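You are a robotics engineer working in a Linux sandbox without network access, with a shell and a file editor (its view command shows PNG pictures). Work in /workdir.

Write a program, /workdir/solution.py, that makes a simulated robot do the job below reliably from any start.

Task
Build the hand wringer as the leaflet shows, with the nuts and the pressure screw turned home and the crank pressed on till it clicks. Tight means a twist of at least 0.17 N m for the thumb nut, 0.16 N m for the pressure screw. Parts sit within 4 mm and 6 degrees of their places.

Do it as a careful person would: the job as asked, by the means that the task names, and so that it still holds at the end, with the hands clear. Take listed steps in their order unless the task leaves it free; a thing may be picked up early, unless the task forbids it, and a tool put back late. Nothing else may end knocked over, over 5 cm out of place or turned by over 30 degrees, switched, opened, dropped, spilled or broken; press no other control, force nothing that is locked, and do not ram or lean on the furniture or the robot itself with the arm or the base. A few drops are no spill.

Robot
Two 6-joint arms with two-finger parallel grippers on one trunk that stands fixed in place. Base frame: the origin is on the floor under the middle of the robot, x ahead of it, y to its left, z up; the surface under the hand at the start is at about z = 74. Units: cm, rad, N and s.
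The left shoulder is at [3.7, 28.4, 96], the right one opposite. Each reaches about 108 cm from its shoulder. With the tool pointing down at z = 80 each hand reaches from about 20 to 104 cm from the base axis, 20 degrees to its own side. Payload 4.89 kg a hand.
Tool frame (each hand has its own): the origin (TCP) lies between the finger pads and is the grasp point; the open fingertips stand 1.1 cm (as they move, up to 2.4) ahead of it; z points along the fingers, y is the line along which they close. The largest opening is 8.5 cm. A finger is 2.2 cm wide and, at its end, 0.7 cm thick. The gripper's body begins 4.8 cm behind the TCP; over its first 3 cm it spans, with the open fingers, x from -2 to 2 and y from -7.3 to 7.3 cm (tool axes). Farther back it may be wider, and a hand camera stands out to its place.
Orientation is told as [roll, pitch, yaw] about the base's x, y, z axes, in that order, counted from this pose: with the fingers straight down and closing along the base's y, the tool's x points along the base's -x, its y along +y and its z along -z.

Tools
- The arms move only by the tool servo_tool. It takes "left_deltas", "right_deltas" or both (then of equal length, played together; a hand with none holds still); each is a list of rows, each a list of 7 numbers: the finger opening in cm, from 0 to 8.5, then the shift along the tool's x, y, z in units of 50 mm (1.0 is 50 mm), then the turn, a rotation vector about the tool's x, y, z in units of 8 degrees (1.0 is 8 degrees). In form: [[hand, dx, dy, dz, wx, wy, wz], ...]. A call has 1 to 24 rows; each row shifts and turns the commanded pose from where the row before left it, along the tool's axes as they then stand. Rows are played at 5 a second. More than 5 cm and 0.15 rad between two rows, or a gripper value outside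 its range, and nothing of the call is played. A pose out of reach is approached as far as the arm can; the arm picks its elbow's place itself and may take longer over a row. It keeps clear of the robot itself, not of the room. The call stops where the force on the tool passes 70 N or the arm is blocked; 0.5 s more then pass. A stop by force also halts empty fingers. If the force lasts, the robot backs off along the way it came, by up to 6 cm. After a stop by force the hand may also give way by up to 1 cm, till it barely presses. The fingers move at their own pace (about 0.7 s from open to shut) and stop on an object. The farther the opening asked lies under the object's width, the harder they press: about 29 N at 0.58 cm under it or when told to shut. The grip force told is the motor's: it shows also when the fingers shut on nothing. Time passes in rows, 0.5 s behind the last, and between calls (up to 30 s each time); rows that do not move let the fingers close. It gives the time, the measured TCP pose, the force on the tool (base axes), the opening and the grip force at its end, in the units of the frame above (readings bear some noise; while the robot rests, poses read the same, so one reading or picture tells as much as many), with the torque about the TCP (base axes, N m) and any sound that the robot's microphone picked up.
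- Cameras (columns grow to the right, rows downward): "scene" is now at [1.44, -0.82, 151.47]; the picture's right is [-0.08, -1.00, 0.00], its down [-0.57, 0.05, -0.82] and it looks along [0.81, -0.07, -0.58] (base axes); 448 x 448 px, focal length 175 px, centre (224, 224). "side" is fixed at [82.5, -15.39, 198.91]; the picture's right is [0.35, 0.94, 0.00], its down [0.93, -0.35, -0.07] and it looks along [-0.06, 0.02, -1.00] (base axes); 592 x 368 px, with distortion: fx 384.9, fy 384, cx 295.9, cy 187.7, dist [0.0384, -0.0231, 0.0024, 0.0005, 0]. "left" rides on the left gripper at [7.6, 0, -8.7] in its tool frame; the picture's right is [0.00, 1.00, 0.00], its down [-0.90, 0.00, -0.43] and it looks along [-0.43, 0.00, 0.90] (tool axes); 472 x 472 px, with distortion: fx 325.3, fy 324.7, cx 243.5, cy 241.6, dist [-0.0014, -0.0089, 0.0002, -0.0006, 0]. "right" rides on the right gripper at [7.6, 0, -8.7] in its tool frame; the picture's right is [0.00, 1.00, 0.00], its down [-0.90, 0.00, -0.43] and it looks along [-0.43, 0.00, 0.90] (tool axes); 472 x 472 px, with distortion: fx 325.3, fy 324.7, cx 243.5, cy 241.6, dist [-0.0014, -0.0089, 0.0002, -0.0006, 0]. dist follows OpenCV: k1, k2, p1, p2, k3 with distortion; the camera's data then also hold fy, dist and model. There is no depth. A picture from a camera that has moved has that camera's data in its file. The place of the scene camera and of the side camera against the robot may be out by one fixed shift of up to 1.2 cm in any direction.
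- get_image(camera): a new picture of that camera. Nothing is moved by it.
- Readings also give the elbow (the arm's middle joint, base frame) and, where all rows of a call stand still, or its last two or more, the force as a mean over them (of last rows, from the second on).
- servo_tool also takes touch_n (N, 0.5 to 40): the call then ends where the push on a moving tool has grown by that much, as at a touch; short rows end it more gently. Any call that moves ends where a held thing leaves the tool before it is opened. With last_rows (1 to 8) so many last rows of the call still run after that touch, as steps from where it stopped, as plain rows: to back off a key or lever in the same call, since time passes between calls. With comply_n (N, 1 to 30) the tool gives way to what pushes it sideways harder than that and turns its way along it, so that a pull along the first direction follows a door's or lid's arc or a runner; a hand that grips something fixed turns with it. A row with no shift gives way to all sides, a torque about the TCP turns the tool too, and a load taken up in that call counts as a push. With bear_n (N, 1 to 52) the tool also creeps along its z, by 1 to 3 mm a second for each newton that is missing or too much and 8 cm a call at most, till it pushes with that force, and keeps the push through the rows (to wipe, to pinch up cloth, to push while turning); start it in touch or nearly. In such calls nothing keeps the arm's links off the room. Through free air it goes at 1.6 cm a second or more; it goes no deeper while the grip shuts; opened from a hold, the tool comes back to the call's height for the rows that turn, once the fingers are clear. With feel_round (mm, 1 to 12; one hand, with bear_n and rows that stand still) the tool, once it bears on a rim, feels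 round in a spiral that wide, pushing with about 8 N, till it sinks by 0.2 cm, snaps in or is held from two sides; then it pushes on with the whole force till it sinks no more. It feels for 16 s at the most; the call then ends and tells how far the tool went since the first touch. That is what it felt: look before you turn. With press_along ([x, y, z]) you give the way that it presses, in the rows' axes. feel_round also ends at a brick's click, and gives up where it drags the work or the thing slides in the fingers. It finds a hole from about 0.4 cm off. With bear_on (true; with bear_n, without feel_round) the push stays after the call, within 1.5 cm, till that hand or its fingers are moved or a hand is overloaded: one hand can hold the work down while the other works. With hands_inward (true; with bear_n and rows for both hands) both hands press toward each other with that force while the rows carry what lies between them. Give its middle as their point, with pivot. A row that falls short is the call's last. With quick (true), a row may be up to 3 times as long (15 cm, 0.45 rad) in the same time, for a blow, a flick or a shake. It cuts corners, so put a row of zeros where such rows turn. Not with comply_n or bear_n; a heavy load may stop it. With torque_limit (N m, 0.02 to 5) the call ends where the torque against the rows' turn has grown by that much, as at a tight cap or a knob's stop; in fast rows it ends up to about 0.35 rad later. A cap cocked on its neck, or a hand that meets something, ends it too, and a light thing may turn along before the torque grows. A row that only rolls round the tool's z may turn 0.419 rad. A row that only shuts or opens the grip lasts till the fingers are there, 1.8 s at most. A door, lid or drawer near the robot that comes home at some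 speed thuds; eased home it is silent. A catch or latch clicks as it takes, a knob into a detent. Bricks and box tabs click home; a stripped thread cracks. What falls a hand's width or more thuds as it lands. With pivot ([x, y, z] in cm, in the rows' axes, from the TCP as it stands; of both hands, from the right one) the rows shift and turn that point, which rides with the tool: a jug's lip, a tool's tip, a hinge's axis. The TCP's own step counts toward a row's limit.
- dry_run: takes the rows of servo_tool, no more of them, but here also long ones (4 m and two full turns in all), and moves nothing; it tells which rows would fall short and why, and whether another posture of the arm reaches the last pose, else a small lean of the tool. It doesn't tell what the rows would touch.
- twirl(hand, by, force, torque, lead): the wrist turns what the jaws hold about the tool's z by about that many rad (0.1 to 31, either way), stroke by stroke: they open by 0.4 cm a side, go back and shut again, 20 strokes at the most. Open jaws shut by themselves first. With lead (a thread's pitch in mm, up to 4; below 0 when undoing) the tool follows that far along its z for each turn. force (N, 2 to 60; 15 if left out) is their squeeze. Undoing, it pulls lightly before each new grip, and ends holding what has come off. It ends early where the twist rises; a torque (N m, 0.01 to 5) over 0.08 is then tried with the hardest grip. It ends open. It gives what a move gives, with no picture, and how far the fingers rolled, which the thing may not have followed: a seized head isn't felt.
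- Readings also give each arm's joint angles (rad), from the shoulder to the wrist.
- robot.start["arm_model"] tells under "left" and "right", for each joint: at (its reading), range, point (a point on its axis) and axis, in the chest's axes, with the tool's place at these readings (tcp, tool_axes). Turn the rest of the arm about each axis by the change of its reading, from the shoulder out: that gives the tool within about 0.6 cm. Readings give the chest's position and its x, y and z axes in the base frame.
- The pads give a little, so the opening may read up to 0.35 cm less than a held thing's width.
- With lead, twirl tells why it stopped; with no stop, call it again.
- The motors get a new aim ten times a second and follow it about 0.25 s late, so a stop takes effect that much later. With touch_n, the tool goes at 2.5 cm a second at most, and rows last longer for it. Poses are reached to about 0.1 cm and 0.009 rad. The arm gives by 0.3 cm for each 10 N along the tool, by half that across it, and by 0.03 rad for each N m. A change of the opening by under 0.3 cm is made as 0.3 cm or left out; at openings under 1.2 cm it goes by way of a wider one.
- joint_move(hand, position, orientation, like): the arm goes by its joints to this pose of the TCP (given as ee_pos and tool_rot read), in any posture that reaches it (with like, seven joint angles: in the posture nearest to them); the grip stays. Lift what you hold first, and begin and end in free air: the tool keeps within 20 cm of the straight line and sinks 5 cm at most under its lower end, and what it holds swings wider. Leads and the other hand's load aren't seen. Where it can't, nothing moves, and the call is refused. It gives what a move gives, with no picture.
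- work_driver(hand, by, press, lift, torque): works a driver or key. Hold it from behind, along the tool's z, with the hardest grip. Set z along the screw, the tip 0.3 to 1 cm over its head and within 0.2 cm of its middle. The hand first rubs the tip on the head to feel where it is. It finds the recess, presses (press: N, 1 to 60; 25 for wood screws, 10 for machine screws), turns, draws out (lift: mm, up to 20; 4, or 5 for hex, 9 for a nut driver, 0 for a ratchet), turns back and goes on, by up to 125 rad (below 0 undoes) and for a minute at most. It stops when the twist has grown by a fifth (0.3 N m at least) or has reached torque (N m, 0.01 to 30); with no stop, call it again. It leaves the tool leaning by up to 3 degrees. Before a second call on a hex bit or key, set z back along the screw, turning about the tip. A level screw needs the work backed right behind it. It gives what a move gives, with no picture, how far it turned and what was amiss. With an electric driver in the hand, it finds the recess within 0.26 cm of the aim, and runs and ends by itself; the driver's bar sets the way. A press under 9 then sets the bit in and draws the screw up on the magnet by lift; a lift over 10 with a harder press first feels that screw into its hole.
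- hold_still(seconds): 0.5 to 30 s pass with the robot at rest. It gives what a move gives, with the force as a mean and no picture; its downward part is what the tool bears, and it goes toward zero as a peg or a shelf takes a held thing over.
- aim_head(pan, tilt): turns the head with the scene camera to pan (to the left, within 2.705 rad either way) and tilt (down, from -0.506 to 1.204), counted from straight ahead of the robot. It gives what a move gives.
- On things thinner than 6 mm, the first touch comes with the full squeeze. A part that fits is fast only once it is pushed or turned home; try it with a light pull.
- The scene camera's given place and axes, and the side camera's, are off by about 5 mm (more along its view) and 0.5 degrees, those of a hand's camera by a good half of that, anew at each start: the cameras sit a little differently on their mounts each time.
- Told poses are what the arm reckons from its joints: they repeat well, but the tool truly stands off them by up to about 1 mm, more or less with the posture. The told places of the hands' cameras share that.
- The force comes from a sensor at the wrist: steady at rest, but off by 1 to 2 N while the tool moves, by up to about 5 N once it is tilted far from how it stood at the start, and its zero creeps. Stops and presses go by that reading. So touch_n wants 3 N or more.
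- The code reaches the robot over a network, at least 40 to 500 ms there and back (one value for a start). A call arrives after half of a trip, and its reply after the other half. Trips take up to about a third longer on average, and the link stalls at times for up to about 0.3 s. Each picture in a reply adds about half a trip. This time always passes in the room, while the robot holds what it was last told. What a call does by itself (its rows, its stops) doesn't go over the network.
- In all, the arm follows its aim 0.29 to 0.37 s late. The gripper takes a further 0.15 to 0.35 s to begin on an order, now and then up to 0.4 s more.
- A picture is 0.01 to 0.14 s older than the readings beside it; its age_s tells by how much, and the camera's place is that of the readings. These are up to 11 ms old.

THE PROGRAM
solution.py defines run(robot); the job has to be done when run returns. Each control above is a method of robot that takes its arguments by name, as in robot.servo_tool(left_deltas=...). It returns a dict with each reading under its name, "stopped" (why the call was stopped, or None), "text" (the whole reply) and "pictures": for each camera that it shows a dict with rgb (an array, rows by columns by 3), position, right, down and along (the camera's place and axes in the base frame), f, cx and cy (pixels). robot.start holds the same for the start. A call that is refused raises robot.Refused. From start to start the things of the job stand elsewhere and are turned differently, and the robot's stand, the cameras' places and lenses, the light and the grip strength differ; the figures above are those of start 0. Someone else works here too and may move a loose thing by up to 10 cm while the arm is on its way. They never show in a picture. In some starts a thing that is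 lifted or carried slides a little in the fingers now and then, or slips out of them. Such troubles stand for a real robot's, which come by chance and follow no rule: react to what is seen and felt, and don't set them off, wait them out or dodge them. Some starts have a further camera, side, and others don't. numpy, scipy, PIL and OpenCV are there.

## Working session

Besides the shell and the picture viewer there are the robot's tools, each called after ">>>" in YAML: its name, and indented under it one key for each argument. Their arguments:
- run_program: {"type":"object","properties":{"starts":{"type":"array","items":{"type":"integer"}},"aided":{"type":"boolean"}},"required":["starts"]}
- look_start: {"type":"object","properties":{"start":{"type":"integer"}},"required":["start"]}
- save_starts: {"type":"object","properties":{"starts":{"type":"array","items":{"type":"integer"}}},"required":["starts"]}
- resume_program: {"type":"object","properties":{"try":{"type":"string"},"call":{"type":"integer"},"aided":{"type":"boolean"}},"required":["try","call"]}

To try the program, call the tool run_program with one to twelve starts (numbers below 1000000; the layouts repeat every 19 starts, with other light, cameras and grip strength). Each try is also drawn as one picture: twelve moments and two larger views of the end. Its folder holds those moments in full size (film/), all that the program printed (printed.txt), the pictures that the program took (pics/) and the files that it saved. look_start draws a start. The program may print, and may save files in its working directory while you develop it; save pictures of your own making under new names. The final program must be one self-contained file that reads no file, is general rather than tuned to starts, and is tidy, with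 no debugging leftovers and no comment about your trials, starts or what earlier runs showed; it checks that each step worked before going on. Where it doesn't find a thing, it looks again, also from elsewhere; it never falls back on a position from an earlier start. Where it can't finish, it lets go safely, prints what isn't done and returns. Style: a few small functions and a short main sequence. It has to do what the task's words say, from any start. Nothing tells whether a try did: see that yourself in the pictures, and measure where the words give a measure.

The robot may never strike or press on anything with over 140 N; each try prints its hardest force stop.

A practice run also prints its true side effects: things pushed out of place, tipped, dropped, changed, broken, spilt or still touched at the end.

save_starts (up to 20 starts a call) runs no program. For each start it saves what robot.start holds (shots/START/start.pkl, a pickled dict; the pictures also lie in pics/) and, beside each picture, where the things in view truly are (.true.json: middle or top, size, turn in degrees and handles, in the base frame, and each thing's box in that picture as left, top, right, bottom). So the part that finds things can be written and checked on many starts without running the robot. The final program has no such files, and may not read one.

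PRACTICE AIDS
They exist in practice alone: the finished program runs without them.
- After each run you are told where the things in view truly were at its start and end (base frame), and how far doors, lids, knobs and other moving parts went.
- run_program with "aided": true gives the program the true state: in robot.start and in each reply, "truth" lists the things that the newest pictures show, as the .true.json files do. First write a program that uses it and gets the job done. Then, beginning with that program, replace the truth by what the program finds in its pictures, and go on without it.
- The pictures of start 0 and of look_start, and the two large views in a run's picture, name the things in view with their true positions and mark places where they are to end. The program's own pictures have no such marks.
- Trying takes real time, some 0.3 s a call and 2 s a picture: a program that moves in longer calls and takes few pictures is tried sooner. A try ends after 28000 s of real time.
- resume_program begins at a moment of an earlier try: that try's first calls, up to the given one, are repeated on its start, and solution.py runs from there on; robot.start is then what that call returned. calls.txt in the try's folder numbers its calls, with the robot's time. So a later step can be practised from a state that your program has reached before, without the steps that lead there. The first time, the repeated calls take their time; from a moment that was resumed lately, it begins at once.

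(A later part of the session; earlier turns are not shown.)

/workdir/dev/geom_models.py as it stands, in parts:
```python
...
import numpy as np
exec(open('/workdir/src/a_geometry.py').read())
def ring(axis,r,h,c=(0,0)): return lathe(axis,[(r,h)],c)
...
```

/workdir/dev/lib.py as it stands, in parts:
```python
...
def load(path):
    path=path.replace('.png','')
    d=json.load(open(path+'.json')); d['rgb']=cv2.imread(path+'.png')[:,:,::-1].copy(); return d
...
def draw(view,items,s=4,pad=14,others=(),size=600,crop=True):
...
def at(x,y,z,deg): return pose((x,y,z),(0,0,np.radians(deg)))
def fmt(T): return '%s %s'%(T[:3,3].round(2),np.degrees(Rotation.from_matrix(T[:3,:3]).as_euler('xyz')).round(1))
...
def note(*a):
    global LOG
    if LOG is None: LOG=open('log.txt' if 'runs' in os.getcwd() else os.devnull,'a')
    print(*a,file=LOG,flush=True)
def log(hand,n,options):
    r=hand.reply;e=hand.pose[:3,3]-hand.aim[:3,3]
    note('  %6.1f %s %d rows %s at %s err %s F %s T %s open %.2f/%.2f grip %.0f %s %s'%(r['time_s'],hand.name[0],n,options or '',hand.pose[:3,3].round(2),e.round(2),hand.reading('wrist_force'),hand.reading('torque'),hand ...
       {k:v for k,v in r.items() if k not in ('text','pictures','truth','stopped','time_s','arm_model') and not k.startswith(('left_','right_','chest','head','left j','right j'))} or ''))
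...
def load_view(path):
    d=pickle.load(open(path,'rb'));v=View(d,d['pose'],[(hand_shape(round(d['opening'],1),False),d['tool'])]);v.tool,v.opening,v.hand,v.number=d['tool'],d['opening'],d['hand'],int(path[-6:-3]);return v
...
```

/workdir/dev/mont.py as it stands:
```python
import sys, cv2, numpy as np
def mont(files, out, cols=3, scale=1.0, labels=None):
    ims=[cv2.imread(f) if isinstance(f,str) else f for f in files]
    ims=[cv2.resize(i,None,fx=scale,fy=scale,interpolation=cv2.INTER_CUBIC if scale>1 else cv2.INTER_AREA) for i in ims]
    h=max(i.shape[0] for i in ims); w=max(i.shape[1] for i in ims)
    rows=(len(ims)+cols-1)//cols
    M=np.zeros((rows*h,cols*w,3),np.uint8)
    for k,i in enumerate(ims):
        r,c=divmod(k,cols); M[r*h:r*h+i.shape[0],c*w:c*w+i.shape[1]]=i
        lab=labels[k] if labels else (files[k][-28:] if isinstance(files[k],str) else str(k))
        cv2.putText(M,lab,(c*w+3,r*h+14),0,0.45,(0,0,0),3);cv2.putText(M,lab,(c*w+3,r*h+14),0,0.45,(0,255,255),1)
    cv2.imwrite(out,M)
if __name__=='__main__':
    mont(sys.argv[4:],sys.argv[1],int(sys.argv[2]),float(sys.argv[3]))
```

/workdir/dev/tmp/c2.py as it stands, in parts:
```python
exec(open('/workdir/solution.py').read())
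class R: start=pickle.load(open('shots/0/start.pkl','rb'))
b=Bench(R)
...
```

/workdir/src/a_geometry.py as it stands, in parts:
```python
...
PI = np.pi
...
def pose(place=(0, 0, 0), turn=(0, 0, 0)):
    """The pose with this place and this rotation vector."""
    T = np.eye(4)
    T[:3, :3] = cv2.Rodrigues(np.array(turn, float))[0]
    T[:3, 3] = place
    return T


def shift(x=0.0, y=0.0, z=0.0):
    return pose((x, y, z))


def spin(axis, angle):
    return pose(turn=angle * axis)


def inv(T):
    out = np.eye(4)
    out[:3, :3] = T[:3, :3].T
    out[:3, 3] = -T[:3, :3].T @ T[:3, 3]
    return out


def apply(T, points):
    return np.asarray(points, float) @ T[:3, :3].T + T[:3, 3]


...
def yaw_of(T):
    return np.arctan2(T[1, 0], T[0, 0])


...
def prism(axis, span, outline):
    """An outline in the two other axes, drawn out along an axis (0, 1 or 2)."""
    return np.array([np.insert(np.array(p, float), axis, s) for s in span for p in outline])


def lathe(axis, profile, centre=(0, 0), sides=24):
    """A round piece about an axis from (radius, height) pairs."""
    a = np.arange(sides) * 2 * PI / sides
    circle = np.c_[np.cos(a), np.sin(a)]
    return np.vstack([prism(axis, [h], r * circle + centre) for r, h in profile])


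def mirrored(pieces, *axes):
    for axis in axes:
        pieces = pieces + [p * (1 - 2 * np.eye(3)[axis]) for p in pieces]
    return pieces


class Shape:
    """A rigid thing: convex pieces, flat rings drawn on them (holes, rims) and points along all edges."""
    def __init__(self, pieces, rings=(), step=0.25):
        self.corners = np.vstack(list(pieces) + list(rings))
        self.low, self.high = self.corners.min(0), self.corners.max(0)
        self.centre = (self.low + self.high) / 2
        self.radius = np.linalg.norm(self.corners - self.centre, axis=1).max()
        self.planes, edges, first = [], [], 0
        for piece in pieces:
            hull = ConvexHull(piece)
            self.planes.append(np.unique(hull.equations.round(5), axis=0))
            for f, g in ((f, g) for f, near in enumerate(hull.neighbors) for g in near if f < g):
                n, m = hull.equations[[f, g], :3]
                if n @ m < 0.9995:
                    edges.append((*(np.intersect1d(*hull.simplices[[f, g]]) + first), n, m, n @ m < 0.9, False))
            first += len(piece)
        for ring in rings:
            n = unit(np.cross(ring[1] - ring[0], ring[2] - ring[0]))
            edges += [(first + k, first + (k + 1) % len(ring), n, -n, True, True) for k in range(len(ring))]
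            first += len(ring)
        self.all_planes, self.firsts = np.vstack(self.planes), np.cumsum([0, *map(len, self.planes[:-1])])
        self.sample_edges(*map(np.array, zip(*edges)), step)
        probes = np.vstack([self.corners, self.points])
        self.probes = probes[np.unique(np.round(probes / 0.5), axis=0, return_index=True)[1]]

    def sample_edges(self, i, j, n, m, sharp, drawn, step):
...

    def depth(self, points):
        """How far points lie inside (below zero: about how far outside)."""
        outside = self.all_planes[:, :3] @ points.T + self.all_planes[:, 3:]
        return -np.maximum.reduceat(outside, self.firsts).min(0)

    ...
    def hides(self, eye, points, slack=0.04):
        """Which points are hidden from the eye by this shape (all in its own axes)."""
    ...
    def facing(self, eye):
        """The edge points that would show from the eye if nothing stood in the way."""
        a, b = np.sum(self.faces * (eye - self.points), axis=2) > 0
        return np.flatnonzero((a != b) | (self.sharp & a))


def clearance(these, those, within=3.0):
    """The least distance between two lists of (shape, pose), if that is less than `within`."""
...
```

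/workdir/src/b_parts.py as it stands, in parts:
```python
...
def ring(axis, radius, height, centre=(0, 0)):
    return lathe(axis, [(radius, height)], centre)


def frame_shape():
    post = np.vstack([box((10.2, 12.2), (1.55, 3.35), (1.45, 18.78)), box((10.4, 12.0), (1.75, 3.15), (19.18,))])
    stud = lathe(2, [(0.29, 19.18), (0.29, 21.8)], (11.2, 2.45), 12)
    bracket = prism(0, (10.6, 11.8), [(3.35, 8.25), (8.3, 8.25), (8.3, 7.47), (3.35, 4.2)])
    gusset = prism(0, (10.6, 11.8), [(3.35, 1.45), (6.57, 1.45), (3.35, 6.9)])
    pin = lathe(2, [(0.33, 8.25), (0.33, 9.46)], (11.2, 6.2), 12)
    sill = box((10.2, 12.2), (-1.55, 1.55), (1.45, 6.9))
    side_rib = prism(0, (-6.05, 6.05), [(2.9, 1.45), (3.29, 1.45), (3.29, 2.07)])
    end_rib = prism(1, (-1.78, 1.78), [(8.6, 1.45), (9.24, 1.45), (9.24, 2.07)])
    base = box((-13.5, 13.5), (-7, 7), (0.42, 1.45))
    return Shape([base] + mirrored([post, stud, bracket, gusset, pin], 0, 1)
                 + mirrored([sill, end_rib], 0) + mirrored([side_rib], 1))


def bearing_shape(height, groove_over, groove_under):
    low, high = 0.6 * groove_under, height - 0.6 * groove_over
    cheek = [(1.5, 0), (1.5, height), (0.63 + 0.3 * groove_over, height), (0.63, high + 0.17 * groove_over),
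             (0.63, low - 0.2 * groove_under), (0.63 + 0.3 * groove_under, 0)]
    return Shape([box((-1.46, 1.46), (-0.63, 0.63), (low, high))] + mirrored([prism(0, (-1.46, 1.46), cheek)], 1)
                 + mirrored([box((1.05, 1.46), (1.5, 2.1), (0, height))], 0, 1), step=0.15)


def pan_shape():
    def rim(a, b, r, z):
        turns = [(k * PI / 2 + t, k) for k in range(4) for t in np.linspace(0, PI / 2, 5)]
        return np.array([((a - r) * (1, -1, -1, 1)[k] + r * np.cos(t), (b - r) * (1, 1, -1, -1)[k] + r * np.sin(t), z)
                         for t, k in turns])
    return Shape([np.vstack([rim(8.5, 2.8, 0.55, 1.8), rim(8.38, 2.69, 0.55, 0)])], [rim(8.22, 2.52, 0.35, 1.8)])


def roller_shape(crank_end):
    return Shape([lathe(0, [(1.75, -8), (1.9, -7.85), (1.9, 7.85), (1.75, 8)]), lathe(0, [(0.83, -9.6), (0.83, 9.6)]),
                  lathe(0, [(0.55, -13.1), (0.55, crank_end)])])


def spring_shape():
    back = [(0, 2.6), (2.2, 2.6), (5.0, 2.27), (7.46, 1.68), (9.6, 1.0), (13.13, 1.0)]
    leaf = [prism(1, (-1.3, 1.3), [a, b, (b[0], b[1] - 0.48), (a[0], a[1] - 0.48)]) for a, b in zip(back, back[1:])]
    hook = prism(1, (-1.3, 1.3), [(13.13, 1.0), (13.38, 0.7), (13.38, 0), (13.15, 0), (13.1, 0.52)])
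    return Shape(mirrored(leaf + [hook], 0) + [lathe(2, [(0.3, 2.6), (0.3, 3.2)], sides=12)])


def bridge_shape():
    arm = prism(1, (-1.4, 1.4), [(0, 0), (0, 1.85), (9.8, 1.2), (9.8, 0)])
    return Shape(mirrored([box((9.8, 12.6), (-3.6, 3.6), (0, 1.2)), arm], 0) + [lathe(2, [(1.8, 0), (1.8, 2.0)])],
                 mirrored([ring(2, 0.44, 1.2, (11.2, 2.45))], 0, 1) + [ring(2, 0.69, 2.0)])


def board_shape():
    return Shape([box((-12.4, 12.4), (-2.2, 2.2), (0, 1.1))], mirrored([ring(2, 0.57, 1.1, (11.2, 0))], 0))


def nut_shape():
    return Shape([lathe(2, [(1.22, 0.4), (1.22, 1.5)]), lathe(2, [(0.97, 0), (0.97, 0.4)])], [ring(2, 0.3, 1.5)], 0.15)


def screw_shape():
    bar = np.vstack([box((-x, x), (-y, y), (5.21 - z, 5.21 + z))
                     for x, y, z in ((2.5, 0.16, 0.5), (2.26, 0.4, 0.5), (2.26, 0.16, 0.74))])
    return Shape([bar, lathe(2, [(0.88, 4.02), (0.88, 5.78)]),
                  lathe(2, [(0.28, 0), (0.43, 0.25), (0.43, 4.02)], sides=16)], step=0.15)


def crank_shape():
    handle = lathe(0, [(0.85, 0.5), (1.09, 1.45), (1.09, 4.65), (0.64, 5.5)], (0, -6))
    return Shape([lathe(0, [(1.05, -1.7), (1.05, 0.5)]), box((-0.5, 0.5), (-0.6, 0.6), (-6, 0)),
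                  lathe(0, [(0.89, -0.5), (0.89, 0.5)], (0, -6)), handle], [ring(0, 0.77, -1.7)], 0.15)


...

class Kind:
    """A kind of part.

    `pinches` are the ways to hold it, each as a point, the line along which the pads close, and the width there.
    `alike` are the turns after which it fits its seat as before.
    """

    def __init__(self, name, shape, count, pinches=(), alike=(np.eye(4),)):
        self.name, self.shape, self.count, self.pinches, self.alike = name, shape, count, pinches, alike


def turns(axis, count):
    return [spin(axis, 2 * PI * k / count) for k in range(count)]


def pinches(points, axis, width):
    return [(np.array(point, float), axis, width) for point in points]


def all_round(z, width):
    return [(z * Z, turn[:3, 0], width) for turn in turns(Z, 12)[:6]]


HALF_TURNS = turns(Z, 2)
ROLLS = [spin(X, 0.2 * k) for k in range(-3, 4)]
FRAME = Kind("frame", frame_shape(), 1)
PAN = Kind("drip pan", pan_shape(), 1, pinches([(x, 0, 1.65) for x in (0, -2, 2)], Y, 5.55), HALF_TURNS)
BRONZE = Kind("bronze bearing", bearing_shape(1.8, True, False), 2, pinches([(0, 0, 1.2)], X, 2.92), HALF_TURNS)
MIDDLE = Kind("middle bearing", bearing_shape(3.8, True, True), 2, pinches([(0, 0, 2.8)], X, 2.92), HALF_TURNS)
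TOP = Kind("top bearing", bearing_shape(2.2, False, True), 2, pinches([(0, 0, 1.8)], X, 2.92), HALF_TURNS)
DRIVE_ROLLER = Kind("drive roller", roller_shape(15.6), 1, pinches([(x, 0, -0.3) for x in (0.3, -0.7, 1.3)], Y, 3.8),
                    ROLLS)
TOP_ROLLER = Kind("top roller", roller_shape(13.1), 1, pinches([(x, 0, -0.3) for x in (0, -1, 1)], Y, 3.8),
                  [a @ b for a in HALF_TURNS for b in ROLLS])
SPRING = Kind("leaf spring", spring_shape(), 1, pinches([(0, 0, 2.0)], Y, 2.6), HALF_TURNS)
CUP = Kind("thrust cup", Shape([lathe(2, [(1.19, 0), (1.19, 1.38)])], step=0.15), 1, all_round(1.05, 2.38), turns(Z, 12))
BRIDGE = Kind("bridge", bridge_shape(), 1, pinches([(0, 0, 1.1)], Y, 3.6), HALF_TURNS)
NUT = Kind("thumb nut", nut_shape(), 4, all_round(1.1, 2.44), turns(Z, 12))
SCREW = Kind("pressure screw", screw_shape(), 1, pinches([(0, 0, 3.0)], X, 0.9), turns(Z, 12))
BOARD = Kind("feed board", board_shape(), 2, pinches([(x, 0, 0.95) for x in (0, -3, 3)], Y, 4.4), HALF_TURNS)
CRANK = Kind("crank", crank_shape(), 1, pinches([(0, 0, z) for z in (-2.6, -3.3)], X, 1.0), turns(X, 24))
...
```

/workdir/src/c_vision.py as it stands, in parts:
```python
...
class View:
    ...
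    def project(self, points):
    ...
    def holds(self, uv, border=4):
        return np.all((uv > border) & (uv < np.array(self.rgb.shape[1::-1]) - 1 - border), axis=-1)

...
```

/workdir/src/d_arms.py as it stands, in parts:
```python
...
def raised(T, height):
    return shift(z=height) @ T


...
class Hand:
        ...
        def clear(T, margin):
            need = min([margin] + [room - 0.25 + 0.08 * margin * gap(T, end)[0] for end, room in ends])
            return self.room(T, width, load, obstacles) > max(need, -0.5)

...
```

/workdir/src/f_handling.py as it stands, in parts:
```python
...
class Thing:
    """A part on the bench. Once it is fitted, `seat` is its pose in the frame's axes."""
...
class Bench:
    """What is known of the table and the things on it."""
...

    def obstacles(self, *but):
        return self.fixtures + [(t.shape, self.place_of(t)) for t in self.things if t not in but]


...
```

```bash
cd /workdir; cat > src/e_search.py <<'E'


# ---------------------------------------------------------------- finding things on the table

CELL, BINS = 0.2, 8


@functools.lru_cache(maxsize=None)
def template(shape, rest, count=48):
    """Points and directions along those level edges of a resting shape that show from above."""
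    T = shape.resting(rest)
    eye = apply(inv(T), (3, 2, 400))
    seen = shape.facing(eye)
    seen = seen[~shape.hides(eye, shape.points[seen], 0.01) & (np.abs(shape.along[seen] @ T[2, :3]) < 0.35)]
    points, along = apply(T, shape.points[seen]), shape.along[seen] @ T[:3, :3].T
    chosen, distance = [], 1e3 + points[:, 2]
    while len(chosen) < min(count, len(seen)):
        chosen.append(distance.argmax())
        distance = np.minimum(distance, np.linalg.norm((points - points[chosen[-1]])[:, :2], axis=1))
    return points[chosen], np.arctan2(along[chosen, 1], along[chosen, 0])


class Chart:
    """What some views show of a patch of the table, redrawn as seen from straight above."""

    def __init__(self, views, table, low, high, hiding=()):
        self.views, self.table, self.low, self.hiding, self.layers = views, table, np.array(low), hiding, {}
        self.size = 8 * np.ceil((np.array(high) - low) / CELL / 8).astype(int)

    def redrawn(self, height):
        """For each view: the cells that it covers, its picture of the plane at that height, and where that holds."""
        nodes = self.low + CELL * (3.5 + 8 * np.stack(np.meshgrid(*map(np.arange, self.size // 8)), -1))
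        nodes = np.insert(nodes, 2, self.table + height, axis=2)
        for view in self.views:
            free = view.clear(nodes.reshape(-1, 3), self.hiding).reshape(nodes.shape[:2]).astype(np.uint8)
            x, y, w, h = cv2.boundingRect(free)
            if w > 2 and h > 2:
                uv = cv2.resize(view.project(nodes[y:y + h, x:x + w]).astype(np.float32), None, fx=8, fy=8)
                valid = cv2.resize(np.float32(free[y:y + h, x:x + w]), None, fx=8, fy=8) > 0.99
                valid[:4] = valid[-4:] = valid[:, :4] = valid[:, -4:] = False
                yield np.s_[8 * y:8 * (y + h), 8 * x:8 * (x + w)], cv2.remap(view.rgb, uv, None, cv2.INTER_LINEAR), valid

    def layer(self, height):
        """For each direction and cell: how clearly the views agree on an edge at that height."""
        if height not in self.layers:
            total, count = np.zeros((BINS, *self.size[::-1]), np.float32), np.full(self.size[::-1], 0.3, np.float32)
            for cells, picture, valid in self.redrawn(height):
                gx, gy = (cv2.Scharr(picture, -1, *d) / 32 for d in ((1, 0), (0, 1)))
                xx, xy, yy = (np.einsum("ijc,ijc->ij", a, b) for a, b in ((gx, gx), (gx, gy), (gy, gy)))
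                across = [np.sqrt(np.abs(xx * s * s - 2 * xy * s * c + yy * c * c))
                          for a in np.arange(BINS) * PI / BINS for s, c in [(float(np.sin(a)), float(np.cos(a)))]]
                for k in range(BINS):
                    clearness = np.maximum(across[k] - across[k - BINS // 2] - 2, 0)
                    total[k][cells] += valid * clearness / (clearness + 8)
                count[cells] += valid
            self.layers[height] = total / count
        return self.layers[height]

    def scan(self, shape, rest, period, count):
        """The likeliest poses of a resting shape that looks the same after a turn by `period`."""
        points, directions = template(shape, rest)
        reach = np.linalg.norm(points[:, :2], axis=1).max()
        best, best_yaw = np.zeros((2, *self.size[::-1]), np.float32)
        for yaw in np.arange(0, period, 0.4 / reach):
            total = np.zeros_like(best)
            for point, direction in zip(apply(spin(Z, yaw), points), directions + yaw):
                dx, dy = np.round(point[:2] / CELL).astype(int)
                edges = self.layer(round(2 * point[2]) / 2)[round(direction * BINS / PI) % BINS]
                total[max(0, -dy):len(total) - max(0, dy), max(0, -dx):self.size[0] - max(0, dx)] += \
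                    edges[max(0, dy):len(total) - max(0, -dy), max(0, dx):self.size[0] - max(0, -dx)]
            best_yaw[total > best] = yaw
            best = np.maximum(best, total)
        found = []
        for _ in range(count):
            _, merit, _, cell = cv2.minMaxLoc(best)
            place = *(self.low + CELL * np.array(cell)), self.table
            found.append((merit / len(points), pose(place, best_yaw[cell[::-1]] * Z) @ shape.resting(rest)))
            cv2.circle(best, cell, int(2.4 / CELL), 0, -1)
        return found
E
python3 - <<'E'
import re
p='/workdir/src/a_geometry.py';s=open(p).read()
s=s.replace('''    def depth(self, points):''','''    def resting(self, turn):
        """The pose of the shape, turned by a rotation vector, lying on the plane z = 0 with its middle over the origin."""
        T = pose(turn=turn)
        return shift(*-apply(T, self.centre)[:2], -apply(T, self.corners)[:, 2].min()) @ T

    def depth(self, points):''')
s=s.replace('''        self.planes, edges, first = [], [], 0
''','''        self.inner = np.vstack([(piece + piece.mean(0)) / 2 for piece in pieces])
        self.planes, edges, first = [], [], 0
''')
open(p,'w').write(s)
E
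cat > dev/tmp/c6.py <<'E'
exec(open('/workdir/dev/lib.py').read())
run=sys.argv[1]
V=[load_view(p) for p in sorted(glob.glob('runs/%s/views/*.pk'%run))[6:30]]
LEAF=Kind('leaflet',Shape([prism(0,(-21.1,21.1),[(-9.4,0),(9.4,0),(0,28.1)])],step=.5),1)
t0=time.time();C=Chart(V,74,(30,-90),(120,75))
UP=(0,0,0)
def colour(shape,T):
    out=[]
    for v in V:
        P=apply(T,shape.inner);P=P[v.clear(P)]
        if len(P)>.8*len(shape.inner): out.append(np.median(cv2.remap(v.rgb,v.project(P)[None].astype(np.float32),None,cv2.INTER_LINEAR)[0],0))
    return np.median(out,0) if out else np.zeros(3)
for k,rest,per in [(FRAME,UP,PI),(LEAF,UP,PI),(PAN,UP,PI),(BOARD,UP,PI),(BRIDGE,UP,PI),(SPRING,UP,PI),(TOP_ROLLER,UP,PI),(DRIVE_ROLLER,UP,2*PI),(CRANK,(PI/2,0,0),2*PI),(CRANK,(-PI/2,0,0),2*PI),(SCREW,(PI/2,0,0),2*PI),(PUCK,UP,.01),(MIDDLE,UP,PI),(TOP,UP,PI),(BRONZE,UP,PI),(NUT,UP,.01),(CUP,UP,.01)]:
    C.table=74+.77*('roller' in k.name)*0
    print(k.name,round(time.time()-t0,1))
    for m,T in C.scan(k.shape,rest,per,k.count+2):
        vs=sorted([v for v in V if v.clear(apply(T,k.shape.inner)).mean()>.6],key=lambda v:np.linalg.norm(v.pose[:3,3]-T[:3,3]))[:4]
        f=Fit([(v,k.shape) for v in vs],T,shift(*T[:3,3]),[.2,.2,.03+.5*('roller' in k.name),.002,.002,.25/k.shape.radius],tries=1)
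        print('   %.2f fit %.2f'%(m,f.score),len(vs),fmt(f.pose),colour(k.shape,f.pose).round())
E
python3 dev/tmp/c6.py 023_start2
```

```text
frame 0.0
   0.44 fit 0.46 2 [ 70.71 -18.88  73.71] [ 0.   0.1 91.6] [0. 0. 0.]
   0.33 fit 0.10 4 [60.65 12.92 73.58] [  0.   -0.  171.9] [0. 0. 0.]
   0.32 fit 0.16 2 [91.98 17.13 73.59] [ 0.1 -0.1 97.6] [215. 164. 135.]
leaflet 4.0
   0.53 fit 0.48 3 [76.31 48.75 73.99] [-1.000e-01  1.000e-01 -1.798e+02] [142. 113.  90.]
   0.52 fit 0.44 2 [71.81 48.8  74.  ] [-0.3 -0.   0.2] [195. 133. 106.]
   0.52 fit 0.48 4 [80.14 48.77 73.97] [ 0.1 -0.2  0.2] [144. 110.  90.]
drip pan 6.2
   0.74 fit 0.77 4 [ 94.76 -47.43  73.92] [ 0.   0.  94.5] [237. 219. 203.]
   0.56 fit 0.51 4 [ 94.92 -49.56  73.93] [ 0.   0.  94.5] [233. 215. 199.]
   0.51 fit 0.51 4 [ 94.6  -45.37  73.93] [ 0.  -0.  94.5] [233. 215. 199.]
feed board 7.3
   0.81 fit 0.65 4 [ 64.73 -55.18  73.94] [-0.   0.1  0.8] [254. 226. 177.]
   0.76 fit 0.75 4 [ 68.62 -66.85  73.97] [ -0.   -0.  157.5] [251. 218. 170.]
   0.62 fit 0.46 4 [ 67.2  -55.15  73.95] [-0.   0.   0.8] [253. 220. 176.]
   0.61 fit 0.57 4 [ 70.81 -67.76  73.97] [  0.    0.  157.5] [251. 218. 172.]
bridge 8.6
   0.66 fit 0.64 4 [62.07 17.87 73.99] [  0.    0.2 177.6] [112. 139. 113.]
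   0.36 fit 0.20 4 [90.8   0.67 73.98] [-0.  -0.  97.8] [172. 139. 107.]
   0.35 fit 0.18 4 [62.11 29.67 74.01] [ 0.  -0.  10.5] [94. 86. 89.]
leaf spring 10.1
   0.67 fit 0.61 4 [62.88 29.76 73.94] [ 0. -0. 10.] [91. 77. 72.]
   0.48 fit 0.38 4 [64.98 30.13 73.95] [0.  0.1 9.9] [85. 77. 82.]
   0.43 fit 0.37 4 [60.72 29.37 73.99] [ 0.  -0.1 10.2] [79. 73. 75.]
top roller 12.8
   0.56 fit 0.59 4 [63.91  8.01 76.69] [-0.  -0.1  6.8] [255. 246. 213.]
   0.51 fit 0.48 4 [64.62  0.94 76.43] [0.  0.  6.7] [187. 172. 171.]
   0.43 fit 0.36 4 [61.49  7.72 76.69] [-0.  -0.   6.9] [255. 245. 207.]
drive roller 14.7
   0.51 fit 0.55 4 [63.92  8.01 76.69] [ 0.000e+00  1.000e-01 -1.732e+02] [254. 246. 213.]
   0.50 fit 0.55 4 [63.91  8.01 76.69] [-0.  -0.1  6.8] [255. 246. 212.]
   0.49 fit 0.48 4 [64.6   0.95 76.41] [0.  0.  6.6] [187. 171. 171.]
crank 17.5
   0.49 fit 0.35 4 [ 92.24 -45.99  75.08] [90.  -0.   3.1] [197. 183. 170.]
   0.41 fit 0.34 4 [ 97.69 -48.64  75.1 ] [  90.     0.  -173.7] [191. 165. 152.]
   0.41 fit 0.30 4 [ 42.5  -25.21  75.09] [90.   0.  -1.9] [170. 115.  91.]
crank 19.4
   0.57 fit 0.54 4 [ 66.75 -39.31  75.11] [-90.   -0.   -4.1] [117. 143. 115.]
   0.46 fit 0.33 4 [ 92.49 -48.96  75.09] [-90.   -0.    5.7] [191. 170. 158.]
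   0.42 fit 0.38 4 [ 97.6  -45.59  75.08] [ -90.    -0.  -175.5] [194. 169. 157.]
pressure screw 20.8
   0.53 fit 0.44 4 [ 91.41 -25.76  74.88] [90.   0.  98.6] [67. 61. 59.]
   0.47 fit 0.32 4 [ 71.72 -44.32  74.88] [ 90.   -0.  -96.4] [115. 120.  81.]
   0.45 fit 0.33 4 [90.83 -3.77 74.88] [  90.     0.  -177.3] [161. 136. 103.]
screw stand 22.0
   0.58 fit 0.70 4 [ 77.24 -48.11  73.98] [-0.  -0.   0.7] [230. 178. 124.]
   0.36 fit 0.20 4 [ 50.03 -45.98  73.99] [0.  0.  0.6] [103.  94.  79.]
   0.35 fit 0.22 4 [86.33 24.47 74.  ] [-0.  -0.   0.1] [174. 155. 129.]
middle bearing 22.2
   0.55 fit 0.49 4 [4.666e+01 5.000e-02 7.400e+01] [ 0.  -0.  84.9] [208. 160. 112.]
   0.50 fit 0.59 4 [ 59.24 -46.9   73.98] [  0.  -0. 167.] [209. 159. 112.]
   0.47 fit 0.29 4 [87.9   9.37 74.  ] [-0.  -0.  88.4] [171. 138. 111.]
   0.43 fit 0.26 4 [92.27  0.69 73.99] [ 0.  0. 87.] [208. 165. 126.]
top bearing 22.8
   0.53 fit 0.40 4 [ 45.85 -17.43  73.99] [ 0.   0.  20.5] [237. 202.  93.]
   0.47 fit 0.64 4 [ 49.99 -46.91  74.  ] [ 0.  -0.  71.6] [99. 87. 83.]
   0.47 fit 0.35 4 [ 52.39 -17.85  73.99] [  0.    0.  157.3] [209. 150.  54.]
   0.45 fit 0.24 4 [59.35 29.29 74.  ] [ 0.  -0.  98.9] [97. 89. 90.]
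bronze bearing 23.3
   0.62 fit 0.68 4 [ 45.8  -17.38  73.98] [ 0.   0.  20.8] [235. 193.  93.]
   0.51 fit 0.60 4 [ 52.3  -17.82  73.97] [  0.   -0.  159.9] [207. 148.  55.]
   0.45 fit 0.31 4 [87.8   9.11 74.  ] [-0.   0.  90.7] [184. 147. 114.]
   0.43 fit 0.26 4 [90.06  9.56 74.  ] [-0.  -0.  86.8] [139. 124. 107.]
thumb nut 24.1
   0.75 fit 0.70 4 [ 52.03 -34.04  73.99] [-0.   0.   0.4] [249. 246. 245.]
   0.73 fit 0.56 4 [ 53.87 -10.2   73.99] [-0.  -0.   0.1] [238. 234. 233.]
   0.71 fit 0.66 4 [ 54.32 -28.48  73.99] [ 0.  0. -0.] [243. 238. 239.]
   0.64 fit 0.60 4 [ 58.4  -16.31  74.  ] [-0.   0.   0.6] [208. 184. 181.]
   0.55 fit 0.48 4 [ 81.98 -41.5   73.99] [ 0.  -0.   0.3] [163. 108.  29.]
   0.42 fit 0.28 4 [48.02 -0.33 74.  ] [0.  0.  0.4] [106.  73.  44.]
thrust cup 24.4
   0.69 fit 0.63 4 [ 54.32 -28.47  74.  ] [ 0. -0.  0.] [246. 237. 236.]
   0.68 fit 0.65 4 [ 52.01 -34.05  74.  ] [-0.   0.   0.7] [249. 245. 245.]
   0.68 fit 0.56 4 [ 53.85 -10.2   74.  ] [-0.  -0.  -0.7] [238. 233. 232.]
```

```bash
cd /workdir; python3 - <<'E'
p='/workdir/src/b_parts.py';s=open(p).read()
i=s.index('class Kind:')
s=s[:i]+'''class Kind:
    """A kind of thing.

    `colour` is how it looks on a table top of the colour WOOD. `rests` are the ways it may lie, the usual one first.
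    `pinches` are the ways to hold it, each as a point, the line along which the pads close, and the width there.
    `alike` are the turns after which it fits its seat as before.
    """

    def __init__(self, name, shape, count, colour, rests=(UPRIGHT,), pinches=(), alike=(np.eye(4),)):
        self.name, self.shape, self.count, self.colour = name, shape, count, colour
        self.rests, self.pinches, self.alike = [shape.resting(turn) for turn in rests], pinches, alike


def turns(axis, count):
    return [spin(axis, 2 * PI * k / count) for k in range(count)]


def pinches(points, axis, width):
    return [(np.array(point, float), axis, width) for point in points]


def all_round(z, width):
    return [(z * Z, turn[:3, 0], width) for turn in turns(Z, 12)[:6]]


def bearing(name, colour, height, grooves, grip_at):
    return Kind(name, bearing_shape(height, *grooves), 2, colour, (UPRIGHT, ON_SIDE, ON_END, OVERTURNED),
                pinches([(0, 0, grip_at)], X, 2.92) + pinches([(0, 0, height / 2)], Y, 4.2), HALF_TURNS)


WOOD, GREEN = (225, 170, 110), (105, 135, 110)
HALF_TURNS = turns(Z, 2)
ROLLS = [spin(X, 0.2 * k) for k in range(-3, 4)]
ANY_WAY = (UPRIGHT, ON_SIDE, OVERTURNED)
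FRAME = Kind("frame", frame_shape(), 1, (75, 110, 85))
LEAFLET = Kind("leaflet", Shape([prism(0, (-21.1, 21.1), [(-9.4, 0), (9.4, 0), (0, 28.1)])], step=0.5), 1,
               (220, 195, 170))
STAND = Kind("screw stand", Shape([lathe(2, [(2.4, 0), (2.4, 2.38)])], [ring(2, 0.61, 2.38)]), 1, (230, 178, 124))
CRADLE = Kind("roller cradle", cradle_shape(), 1, WOOD)
PAN = Kind("drip pan", pan_shape(), 1, (237, 219, 203), ANY_WAY,
           pinches([(x, 0, 1.65) for x in (0, -2, 2)], Y, 5.55), HALF_TURNS)
BRONZE = bearing("bronze bearing", (215, 165, 65), 1.8, (True, False), 1.2)
MIDDLE = bearing("middle bearing", (210, 165, 115), 3.8, (True, True), 2.8)
TOP = bearing("top bearing", (90, 80, 78), 2.2, (False, True), 1.8)
DRIVE_ROLLER = Kind("drive roller", roller_shape(15.6), 1, (187, 171, 171), (UPRIGHT,),
                    pinches([(x, 0, -0.3) for x in (0.3, -0.7, 1.3)], Y, 3.8), ROLLS)
TOP_ROLLER = Kind("top roller", roller_shape(13.1), 1, (255, 246, 213), (UPRIGHT,),
                  pinches([(x, 0, -0.3) for x in (0, -1, 1)], Y, 3.8), [a @ b for a in HALF_TURNS for b in ROLLS])
SPRING = Kind("leaf spring", spring_shape(), 1, (88, 78, 76), ANY_WAY, pinches([(0, 0, 2.0)], Y, 2.6), HALF_TURNS)
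CUP = Kind("thrust cup", Shape([lathe(2, [(1.19, 0), (1.19, 1.38)])], step=0.15), 1, (190, 135, 45), ANY_WAY,
           all_round(1.05, 2.38), turns(Z, 12))
BRIDGE = Kind("bridge", bridge_shape(), 1, GREEN, ANY_WAY, pinches([(0, 0, 1.1)], Y, 3.6), HALF_TURNS)
NUT = Kind("thumb nut", nut_shape(), 4, (225, 210, 205), ANY_WAY, all_round(1.1, 2.44), turns(Z, 12))
SCREW = Kind("pressure screw", screw_shape(), 1, (70, 63, 60), (ON_SIDE,), pinches([(0, 0, 3.0)], X, 0.9), turns(Z, 12))
BOARD = Kind("feed board", board_shape(), 2, (253, 222, 174), (UPRIGHT,),
             pinches([(x, 0, 0.95) for x in (0, -3, 3)], Y, 4.4), HALF_TURNS)
CRANK = Kind("crank", crank_shape(), 1, (125, 143, 115), (ON_SIDE, -ON_SIDE),
             pinches([(0, 0, z) for z in (-2.6, -3.3)], X, 1.0), turns(X, 24))
PARTS = [PAN, BRONZE, DRIVE_ROLLER, MIDDLE, TOP_ROLLER, TOP, SPRING, CUP, BRIDGE, NUT, SCREW, BOARD, CRANK]
'''
s=s.replace('class Kind:','UPRIGHT, ON_SIDE, ON_END, OVERTURNED = 0 * X, PI / 2 * X, PI / 2 * Y, PI * X\n\n\nclass Kind:')
s=s.replace('''    base = box((-13.5, 13.5), (-7, 7), (0.42, 1.45))
    return Shape([base] + ''','''    base = [box((-13.5, 13.5), (-7, 7), (0.42, 1.45)), box((-8, 8), (-2, 2), (0, 0.42))]
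    return Shape(base + ''')
s=s.replace('''def spring_shape():''','''def cradle_shape():
    return Shape([box((-7, 7), (-6.3, 6.3), (0, 0.8))] + mirrored([box((5, 6.6), (-6.3, 6.3), (0, 2.6))], 0), step=0.5)


def spring_shape():''')
open(p,'w').write(s)
E
cat > src/e_search.py <<'E'


# ---------------------------------------------------------------- finding things on the table

CELL, BINS = 0.2, 8


def tint(rgb):
    """Brightness, redness and blueness, such that the light's colour and strength only add to them."""
    r, g, b = np.moveaxis(np.log(np.asarray(rgb, np.float32) + 12), -1, 0)
    return np.stack([g, r - g, b - g], -1)


def colours(view, points):
    return cv2.remap(view.rgb, view.project(points)[None].astype(np.float32), None, cv2.INTER_LINEAR)[0]


def template(shape, rest, count=48):
    """Points and directions along those level edges of a resting shape that show from above."""
    eye = apply(inv(rest), (3, 2, 400))
    seen = shape.facing(eye)
    seen = seen[~shape.hides(eye, shape.points[seen], 0.01) & (np.abs(shape.along[seen] @ rest[2, :3]) < 0.35)]
    points, along = apply(rest, shape.points[seen]), shape.along[seen] @ rest[:3, :3].T
    chosen, distance = [], 1e3 + points[:, 2]
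    while len(chosen) < min(count, len(seen)):
        chosen.append(distance.argmax())
        distance = np.minimum(distance, np.linalg.norm((points - points[chosen[-1]])[:, :2], axis=1))
    return points[chosen], np.arctan2(along[chosen, 1], along[chosen, 0])


def clear_edges(picture):
    """For each direction, how clear an edge of that direction runs through each pixel (0 to 1)."""
    gx, gy = (cv2.Scharr(picture, -1, *d) / 32 for d in ((1, 0), (0, 1)))
    xx, xy, yy = (np.einsum("ijc,ijc->ij", a, b) for a, b in ((gx, gx), (gx, gy), (gy, gy)))
    angles = np.arange(BINS, dtype=np.float32)[:, None, None] * PI / BINS
    across = np.sqrt(np.abs(xx * np.sin(angles) ** 2 - xy * np.sin(2 * angles) + yy * np.cos(angles) ** 2))
    clearness = np.maximum(across - np.roll(across, BINS // 2, axis=0) - 2, 0)
    return clearness / (clearness + 8)


class Chart:
    """What some views show of a patch of the table, redrawn as seen from straight above."""

    def __init__(self, bench, views, low, high):
        self.bench, self.views, self.low, self.layers = bench, views, np.array(low), {}
        self.size = 8 * np.ceil((np.array(high) - low) / CELL / 8).astype(int)
        self.hiding = [(shape, T) for shape, T in bench.obstacles() if shape.high[2] > 15]
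        nodes = np.stack(np.meshgrid(*map(np.arange, self.size // 8)), -1)
        self.nodes = np.insert(self.low + CELL * (3.5 + 8 * nodes), 2, bench.table, axis=2)

    def redrawn(self, height):
        """For each view: the cells that it covers, its picture of the plane at that height, and where that holds."""
        nodes = self.nodes + height * Z
        for view in self.views:
            free = np.uint8(view.clear(nodes.reshape(-1, 3), self.hiding).reshape(nodes.shape[:2]))
            x, y, w, h = cv2.boundingRect(free)
            if w > 2 and h > 2:
                uv = cv2.resize(view.project(nodes[y:y + h, x:x + w]).astype(np.float32), None, fx=8, fy=8)
                valid = cv2.resize(np.float32(free[y:y + h, x:x + w]), None, fx=8, fy=8) > 0.6
                valid[:5] = valid[-5:] = valid[:, :5] = valid[:, -5:] = False
                picture = cv2.remap(view.rgb, uv, None, cv2.INTER_LINEAR)
                yield np.s_[..., 8 * y:8 * (y + h), 8 * x:8 * (x + w)], picture, valid

    def mean(self, height, measure, depth=1):
        """A measure of the pictures of the plane at that height, as a mean over the views."""
        total, count = np.zeros((depth, *self.size[::-1]), np.float32), np.full(self.size[::-1], 0.3, np.float32)
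        for cells, picture, valid in self.redrawn(height):
            total[cells] += valid * measure(picture)
            count[cells] += valid
        return total / count

    def table_top(self):
        """The tint of the table top and its outline."""
        tints = np.vstack([tint(picture[valid][::50]) for _, picture, valid in self.redrawn(0)])
        wood = tint(WOOD)
        for width in 0.3, 0.15, 0.1, 0.1:
            wood = np.median(tints[np.linalg.norm((tints - wood) * (0.2, 1.5, 1), axis=1) < width], axis=0)
        share = self.mean(0, lambda picture: np.linalg.norm((tint(picture) - wood) * (0.1, 1.5, 1), axis=2) < 0.17)[0]
        bare = cv2.morphologyEx(np.uint8(share > 0.5), cv2.MORPH_OPEN, np.ones((9, 9)))
        outline = max(cv2.findContours(bare, cv2.RETR_EXTERNAL, cv2.CHAIN_APPROX_SIMPLE)[0], key=cv2.contourArea)
        return wood, np.float32(self.low + CELL * cv2.boxPoints(cv2.minAreaRect(outline)))

    def layer(self, height):
        """For each direction and cell over the table: how clearly the views agree on an edge at that height."""
        if height not in self.layers:
            top = cv2.fillConvexPoly(np.zeros(self.size[::-1], np.uint8), np.int32((self.bench.rim - self.low) / CELL), 1)
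            self.layers[height] = self.mean(height, clear_edges, BINS) * cv2.erode(top, np.ones((7, 7)))
        return self.layers[height]

    def scan(self, shape, rest, count):
        """The likeliest poses of a resting shape."""
        points, directions = template(shape, rest)
        (width, height), (best, best_yaw) = self.size, np.zeros((2, *self.size[::-1]), np.float32)
        for yaw in np.arange(0, 2 * PI, 0.4 / np.linalg.norm(points[:, :2], axis=1).max()):
            total = np.zeros_like(best)
            for point, direction in zip(apply(spin(Z, yaw), points), directions + yaw):
                edges = self.layer(round(2 * point[2]) / 2)[round(direction * BINS / PI) % BINS]
                (left, up), (right, down) = (np.clip(np.round(s * point[:2] / CELL), 0, self.size).astype(int) for s in (1, -1))
                total[down:height - up, right:width - left] += edges[up:height - down, left:width - right]
            best_yaw[total > best] = yaw
            best = np.maximum(best, total)
        for _ in range(count):
            cell = cv2.minMaxLoc(best)[3]
            cv2.circle(best, cell, int(2.0 / CELL), 0, -1)
            yield pose((*(self.low + CELL * np.array(cell)), self.bench.table), best_yaw[cell[::-1]] * Z) @ rest

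    def examine(self, kind, T):
        """How well a thing of this kind explains what the views show near this pose, and its exact pose."""
        inner, centre = apply(T, kind.shape.inner), apply(T, kind.shape.centre)
        shown = [(view, view.clear(inner, self.hiding)) for view in self.views]
        shown = sorted((s for s in shown if s[1].mean() > 0.4),
                       key=lambda s: np.linalg.norm(s[0].pose[:3, 3] - centre) / s[1].mean())[:5]
        if not shown:
            return 0.0, T
        seen = np.median([np.median(tint(colours(view, inner[free])), axis=0) for view, free in shown], axis=0)
        off = seen - self.bench.wood - tint(kind.colour) + tint(WOOD)
        likeness = np.exp(-0.5 * np.sum(np.square(off / (0.9, 0.22, 0.4))))
        if likeness < 0.3:
            return 0.0, T
        spread = [0.2, 0.2, 0.04, 0.002, 0.002, 0.25 / kind.shape.radius]
        fit = Fit([(view, kind.shape) for view, _ in shown], T, shift(*centre), spread, self.hiding, tries=1)
        kind.debug = getattr(kind, "debug", []) + [(fit.score, likeness, off, len(shown), fit.pose)]  # dev
        return fit.score * likeness, fit.pose

    def find(self, rests):
        """Adds the things that are still missing on the bench, given as pairs of a kind and a way to rest."""
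        found = [(*self.examine(kind, T), kind) for kind, rest in rests if self.bench.missing(kind)
                 for T in self.scan(kind.shape, rest, 10)]
        for merit, T, kind in sorted(found, key=lambda f: -f[0]):
            if merit > 0.25 and self.bench.missing(kind) and clearance([(kind.shape, T)], self.bench.obstacles()) > -0.35:
                self.bench.things.append(Thing(kind, T))
                note("found", kind.name, round(merit, 2), fmt(T))  # dev
E
python3 - <<'E'
p='/workdir/src/f_handling.py';s=open(p).read()
s=s.replace('''    def obstacles(self, *but):''','''    def missing(self, kind):
        return kind.count - sum(thing.kind is kind for thing in self.things)

    def obstacles(self, *but):''')
open(p,'w').write(s)
E
cat > dev/tmp/c7.py <<'E'
exec(open('/workdir/dev/lib.py').read())
class R: start=pickle.load(open('shots/0/start.pkl','rb'))
for run in sys.argv[1:]:
    V=[load_view(p) for p in sorted(glob.glob('runs/%s/views/*.pk'%run))[6:30]]
    b=Bench(R);t0=time.time()
    for k in PARTS+[FRAME,LEAFLET,STAND]: k.debug=[]
    C=Chart(b,V,(25,-100),(130,90));b.wood,b.rim=C.table_top()
    print(run,(np.exp(b.wood@[[1,1,1],[1,0,0],[0,0,1]])-12).round(),b.rim.round().tolist())
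    C=Chart(b,V,b.rim.min(0),b.rim.max(0));C.find([(FRAME,np.eye(4)),(LEAFLET,np.eye(4))])
    C=Chart(b,V,b.rim.min(0),b.rim.max(0));C.find([(k,raised(r,.77*('roller' in k.name))) for k in PARTS+[STAND] for r in k.rests[:1+(k is CRANK)]])
    print('time',round(time.time()-t0))
    for k in [FRAME,LEAFLET,STAND]+PARTS:
        got=[t.pose for t in b.things if t.kind is k]
        good=[d for d in k.debug if any(d[4] is T for T in got)]
        bad=max([d for d in k.debug if all(np.linalg.norm(d[4][:2,3]-T[:2,3])>2.5+.5*k.shape.radius for T in got)],key=lambda d:d[0]*d[1],default=None)
        print('  %-15s'%k.name,'MISSING'*b.missing(k),' '.join('%.2f*%.2f %s n%d (%.0f,%.0f,%.0f)'%(d[0],d[1],d[2].round(2),d[3],*d[4][:2,3],np.degrees(yaw_of(d[4]))) for d in good[:2]),'| next %.2f*%.2f (%.0f,%.0f)'%(bad[0],bad[1],*bad[4][:2,3]) if bad else '')
    pickle.dump(([(t.kind.name,t.pose) for t in b.things],b.rim),open('dev/tmp/layout_%s.pk'%run,'wb'))
E
(python3 dev/tmp/c7.py 023_start2 > dev/tmp/o1 2>&1 &  python3 dev/tmp/c7.py 023_start0 > dev/tmp/o2 2>&1; wait); cat dev/tmp/o1 dev/tmp/o2
```

```text
023_start2 [223. 170. 116.] [[43.0, -85.0], [115.0, -85.0], [115.0, 47.0], [43.0, 47.0]]
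time 51
  frame            0.53*0.73 [-0.12  0.17  0.01] n5 (71,-19,-88) 
  leaflet         MISSING  | next 0.28*0.64 (80,-72)
  screw stand      0.70*0.99 [-0.02  0.01 -0.05] n5 (77,-48,77) | next 0.23*0.82 (89,9)
  drip pan         0.75*0.99 [-0.02  0.01 -0.05] n5 (95,-47,94) | next 0.30*0.86 (61,-55)
  bronze bearing   0.68*0.91 [ 0.13 -0.07  0.1 ] n4 (46,-17,21) 0.58*0.95 [-0.16  0.05 -0.04] n5 (52,-18,-20) | next 0.34*0.52 (47,0)
  drive roller     0.48*0.98 [ 0.    0.01 -0.09] n5 (65,1,7) | next 0.23*0.89 (89,0)
  middle bearing   0.51*0.97 [-0.01  0.03 -0.08] n5 (47,0,85) 0.57*1.00 [-0.04 -0.   -0.03] n5 (59,-47,-13) | next 0.29*0.85 (90,-1)
  top roller       0.57*0.99 [-0.02  0.03 -0.04] n5 (64,8,7) | next 0.24*0.77 (89,-0)
  top bearing      0.65*0.99 [-0.03 -0.   -0.06] n5 (50,-47,72) 0.48*0.99 [-0.09  0.   -0.05] n5 (48,-9,-83) | next 0.24*0.99 (59,29)
  leaf spring      0.65*1.00 [ 0.   -0.01 -0.02] n5 (63,30,10) | next 0.24*0.70 (89,1)
  thrust cup       0.66*0.98 [ 0.11 -0.03 -0.03] n5 (82,-42,97) | next 0.28*0.57 (45,-17)
  bridge           0.56*0.98 [ 0.02 -0.04 -0.04] n5 (62,18,-2) | next 0.19*0.39 (91,1)
  thumb nut        0.70*0.96 [ 0.17 -0.05 -0.03] n5 (52,-34,-0) 0.65*0.99 [ 0.06 -0.01 -0.04] n5 (54,-28,170) | next 0.24*0.99 (111,3)
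  pressure screw   0.39*0.99 [ 0.02  0.   -0.05] n5 (91,-26,98) | next 0.31*0.61 (91,-4)
  feed board       0.65*0.98 [-0.01  0.02 -0.06] n5 (65,-55,1) 0.74*0.99 [-0.02  0.   -0.05] n5 (69,-67,-23) 
  crank            0.53*0.92 [ 0.02  0.08 -0.07] n5 (67,-39,-4) | next 0.36*0.61 (98,-49)
023_start0 [206. 165. 115.] [[58.0, 52.0], [58.0, -80.0], [130.0, -80.0], [129.0, 52.0]]
time 45
  frame           MISSING  | next 0.44*0.38 (88,-12)
  leaflet         MISSING  | next 0.21*0.68 (80,47)
  screw stand      0.66*0.98 [-0.04  0.02 -0.07] n5 (92,-43,97) | next 0.26*0.77 (109,29)
  drip pan         0.65*0.99 [ 0.05 -0.01 -0.03] n5 (71,-42,-175) | next 0.29*0.99 (110,4)
  bronze bearing   0.62*0.95 [-0.14  0.03 -0.1 ] n5 (66,-24,74) 0.58*0.98 [0.15 0.02 0.03] n5 (73,-7,-173) | next 0.22*0.31 (108,13)
  drive roller     0.57*0.87 [ 0.34  0.   -0.15] n5 (79,15,-178) | next 0.28*0.91 (109,14)
  middle bearing   0.49*0.99 [ 0.08 -0.01 -0.01] n5 (62,-5,108) 0.52*1.00 [-0.06  0.   -0.01] n5 (62,2,-150) | next 0.24*0.97 (109,-1)
  top roller       0.61*0.97 [-0.    0.05 -0.02] n5 (79,15,-178) | next 0.30*0.96 (108,19)
  top bearing      0.58*0.97 [-0.11  0.02 -0.08] n5 (72,-24,-142) 0.58*0.98 [-0.03  0.   -0.07] n5 (69,-31,71) | next 0.25*0.97 (80,41)
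  leaf spring      0.65*0.99 [ 0.   -0.03  0.01] n5 (84,41,171) | next 0.22*0.65 (117,12)
  thrust cup       0.60*0.98 [ 0.09 -0.01 -0.07] n5 (63,-35,96) | next 0.24*0.35 (90,-37)
  bridge           0.65*0.96 [ 0.04 -0.06 -0.06] n5 (77,26,-4) | next 0.20*0.32 (115,5)
  thumb nut        0.56*0.99 [ 0.09 -0.02 -0.04] n5 (62,-30,-0) 0.59*0.97 [-0.19  0.01 -0.05] n5 (68,-5,37) | next 0.25*0.97 (117,4)
  pressure screw   0.45*0.94 [ 0.3   0.   -0.03] n5 (75,-13,-15) | next 0.29*0.82 (113,0)
  feed board       0.73*0.98 [-0.05  0.02 -0.07] n5 (78,-49,-1) 0.69*0.98 [-0.04  0.02 -0.07] n5 (82,-61,-7) 
  crank            0.51*0.89 [-0.12  0.08 -0.12] n5 (87,-31,12) | next 0.32*0.63 (113,3)
```

```bash
cd /workdir; python3 - <<'E'
p='/workdir/src/a_geometry.py';s=open(p).read()
s=s.replace('''        self.inner = np.vstack([(piece + piece.mean(0)) / 2 for piece in pieces])
''','')
s=s.replace('''        probes = np.vstack([self.corners, self.points])
        self.probes = probes[np.unique(np.round(probes / 0.5), axis=0, return_index=True)[1]]
''','''        inner = np.random.default_rng(0).uniform(self.low, self.high, (1000, 3))
        self.inner = inner[self.depth(inner) > 0.05][:60]
        probes = np.vstack([self.corners, self.points, self.inner[:20]])
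        self.probes = probes[np.unique(np.round(probes / 0.5), axis=0, return_index=True)[1]]
''')
open(p,'w').write(s)
p='/workdir/src/e_search.py';s=open(p).read()
s=s.replace("(0.9, 0.22, 0.4)","(0.55, 0.2, 0.3)")
open(p,'w').write(s)
E
cat > dev/tmp/c8.py <<'E'
exec(open('/workdir/dev/lib.py').read())
class R: start=pickle.load(open('shots/0/start.pkl','rb'))
V=[load_view(p) for p in sorted(glob.glob('runs/023_start2/views/*.pk'))[6:30]]
b=Bench(R);C=Chart(b,V,(25,-100),(130,90));b.wood,b.rim=C.table_top();C=Chart(b,V,b.rim.min(0),b.rim.max(0))
for T in C.scan(LEAFLET.shape,np.eye(4),5): print(fmt(T))
T=at(95.5,10,74,-82)
W=[V[k] for k in (3,7,8,9,10,20)]
f=Fit([(v,LEAFLET.shape) for v in W],T,T,[.5,.5,.1,.002,.002,.02]);print(f.score,fmt(f.pose),C.examine(LEAFLET,f.pose)[0],LEAFLET.debug[-1][:4])
mont([draw(v,[(LEAFLET.shape,f.pose)],crop=False,size=470) for v in W],'dev/tmp/m.png',3)
E
python3 dev/tmp/c8.py
```

```text
[ 75.2 -61.8  74. ] [0. 0. 1.]
[ 75.4 -48.8  74. ] [0. 0. 2.]
[ 72.8 -61.8  74. ] [0. 0. 1.]
[ 77.  -71.8  74. ] [  0.    0.  179.4]
[ 73.  -71.8  74. ] [0. 0. 0.]
0.3350615983903374 [95.26  9.72 73.87] [  0.1   0.1 -82. ] 0.30243316440165724 (np.float64(0.30525695009426174), np.float64(0.9907494794410658), array([-0.00776672, -0.02112818, -0.02550483], dtype=float32), 5)
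```

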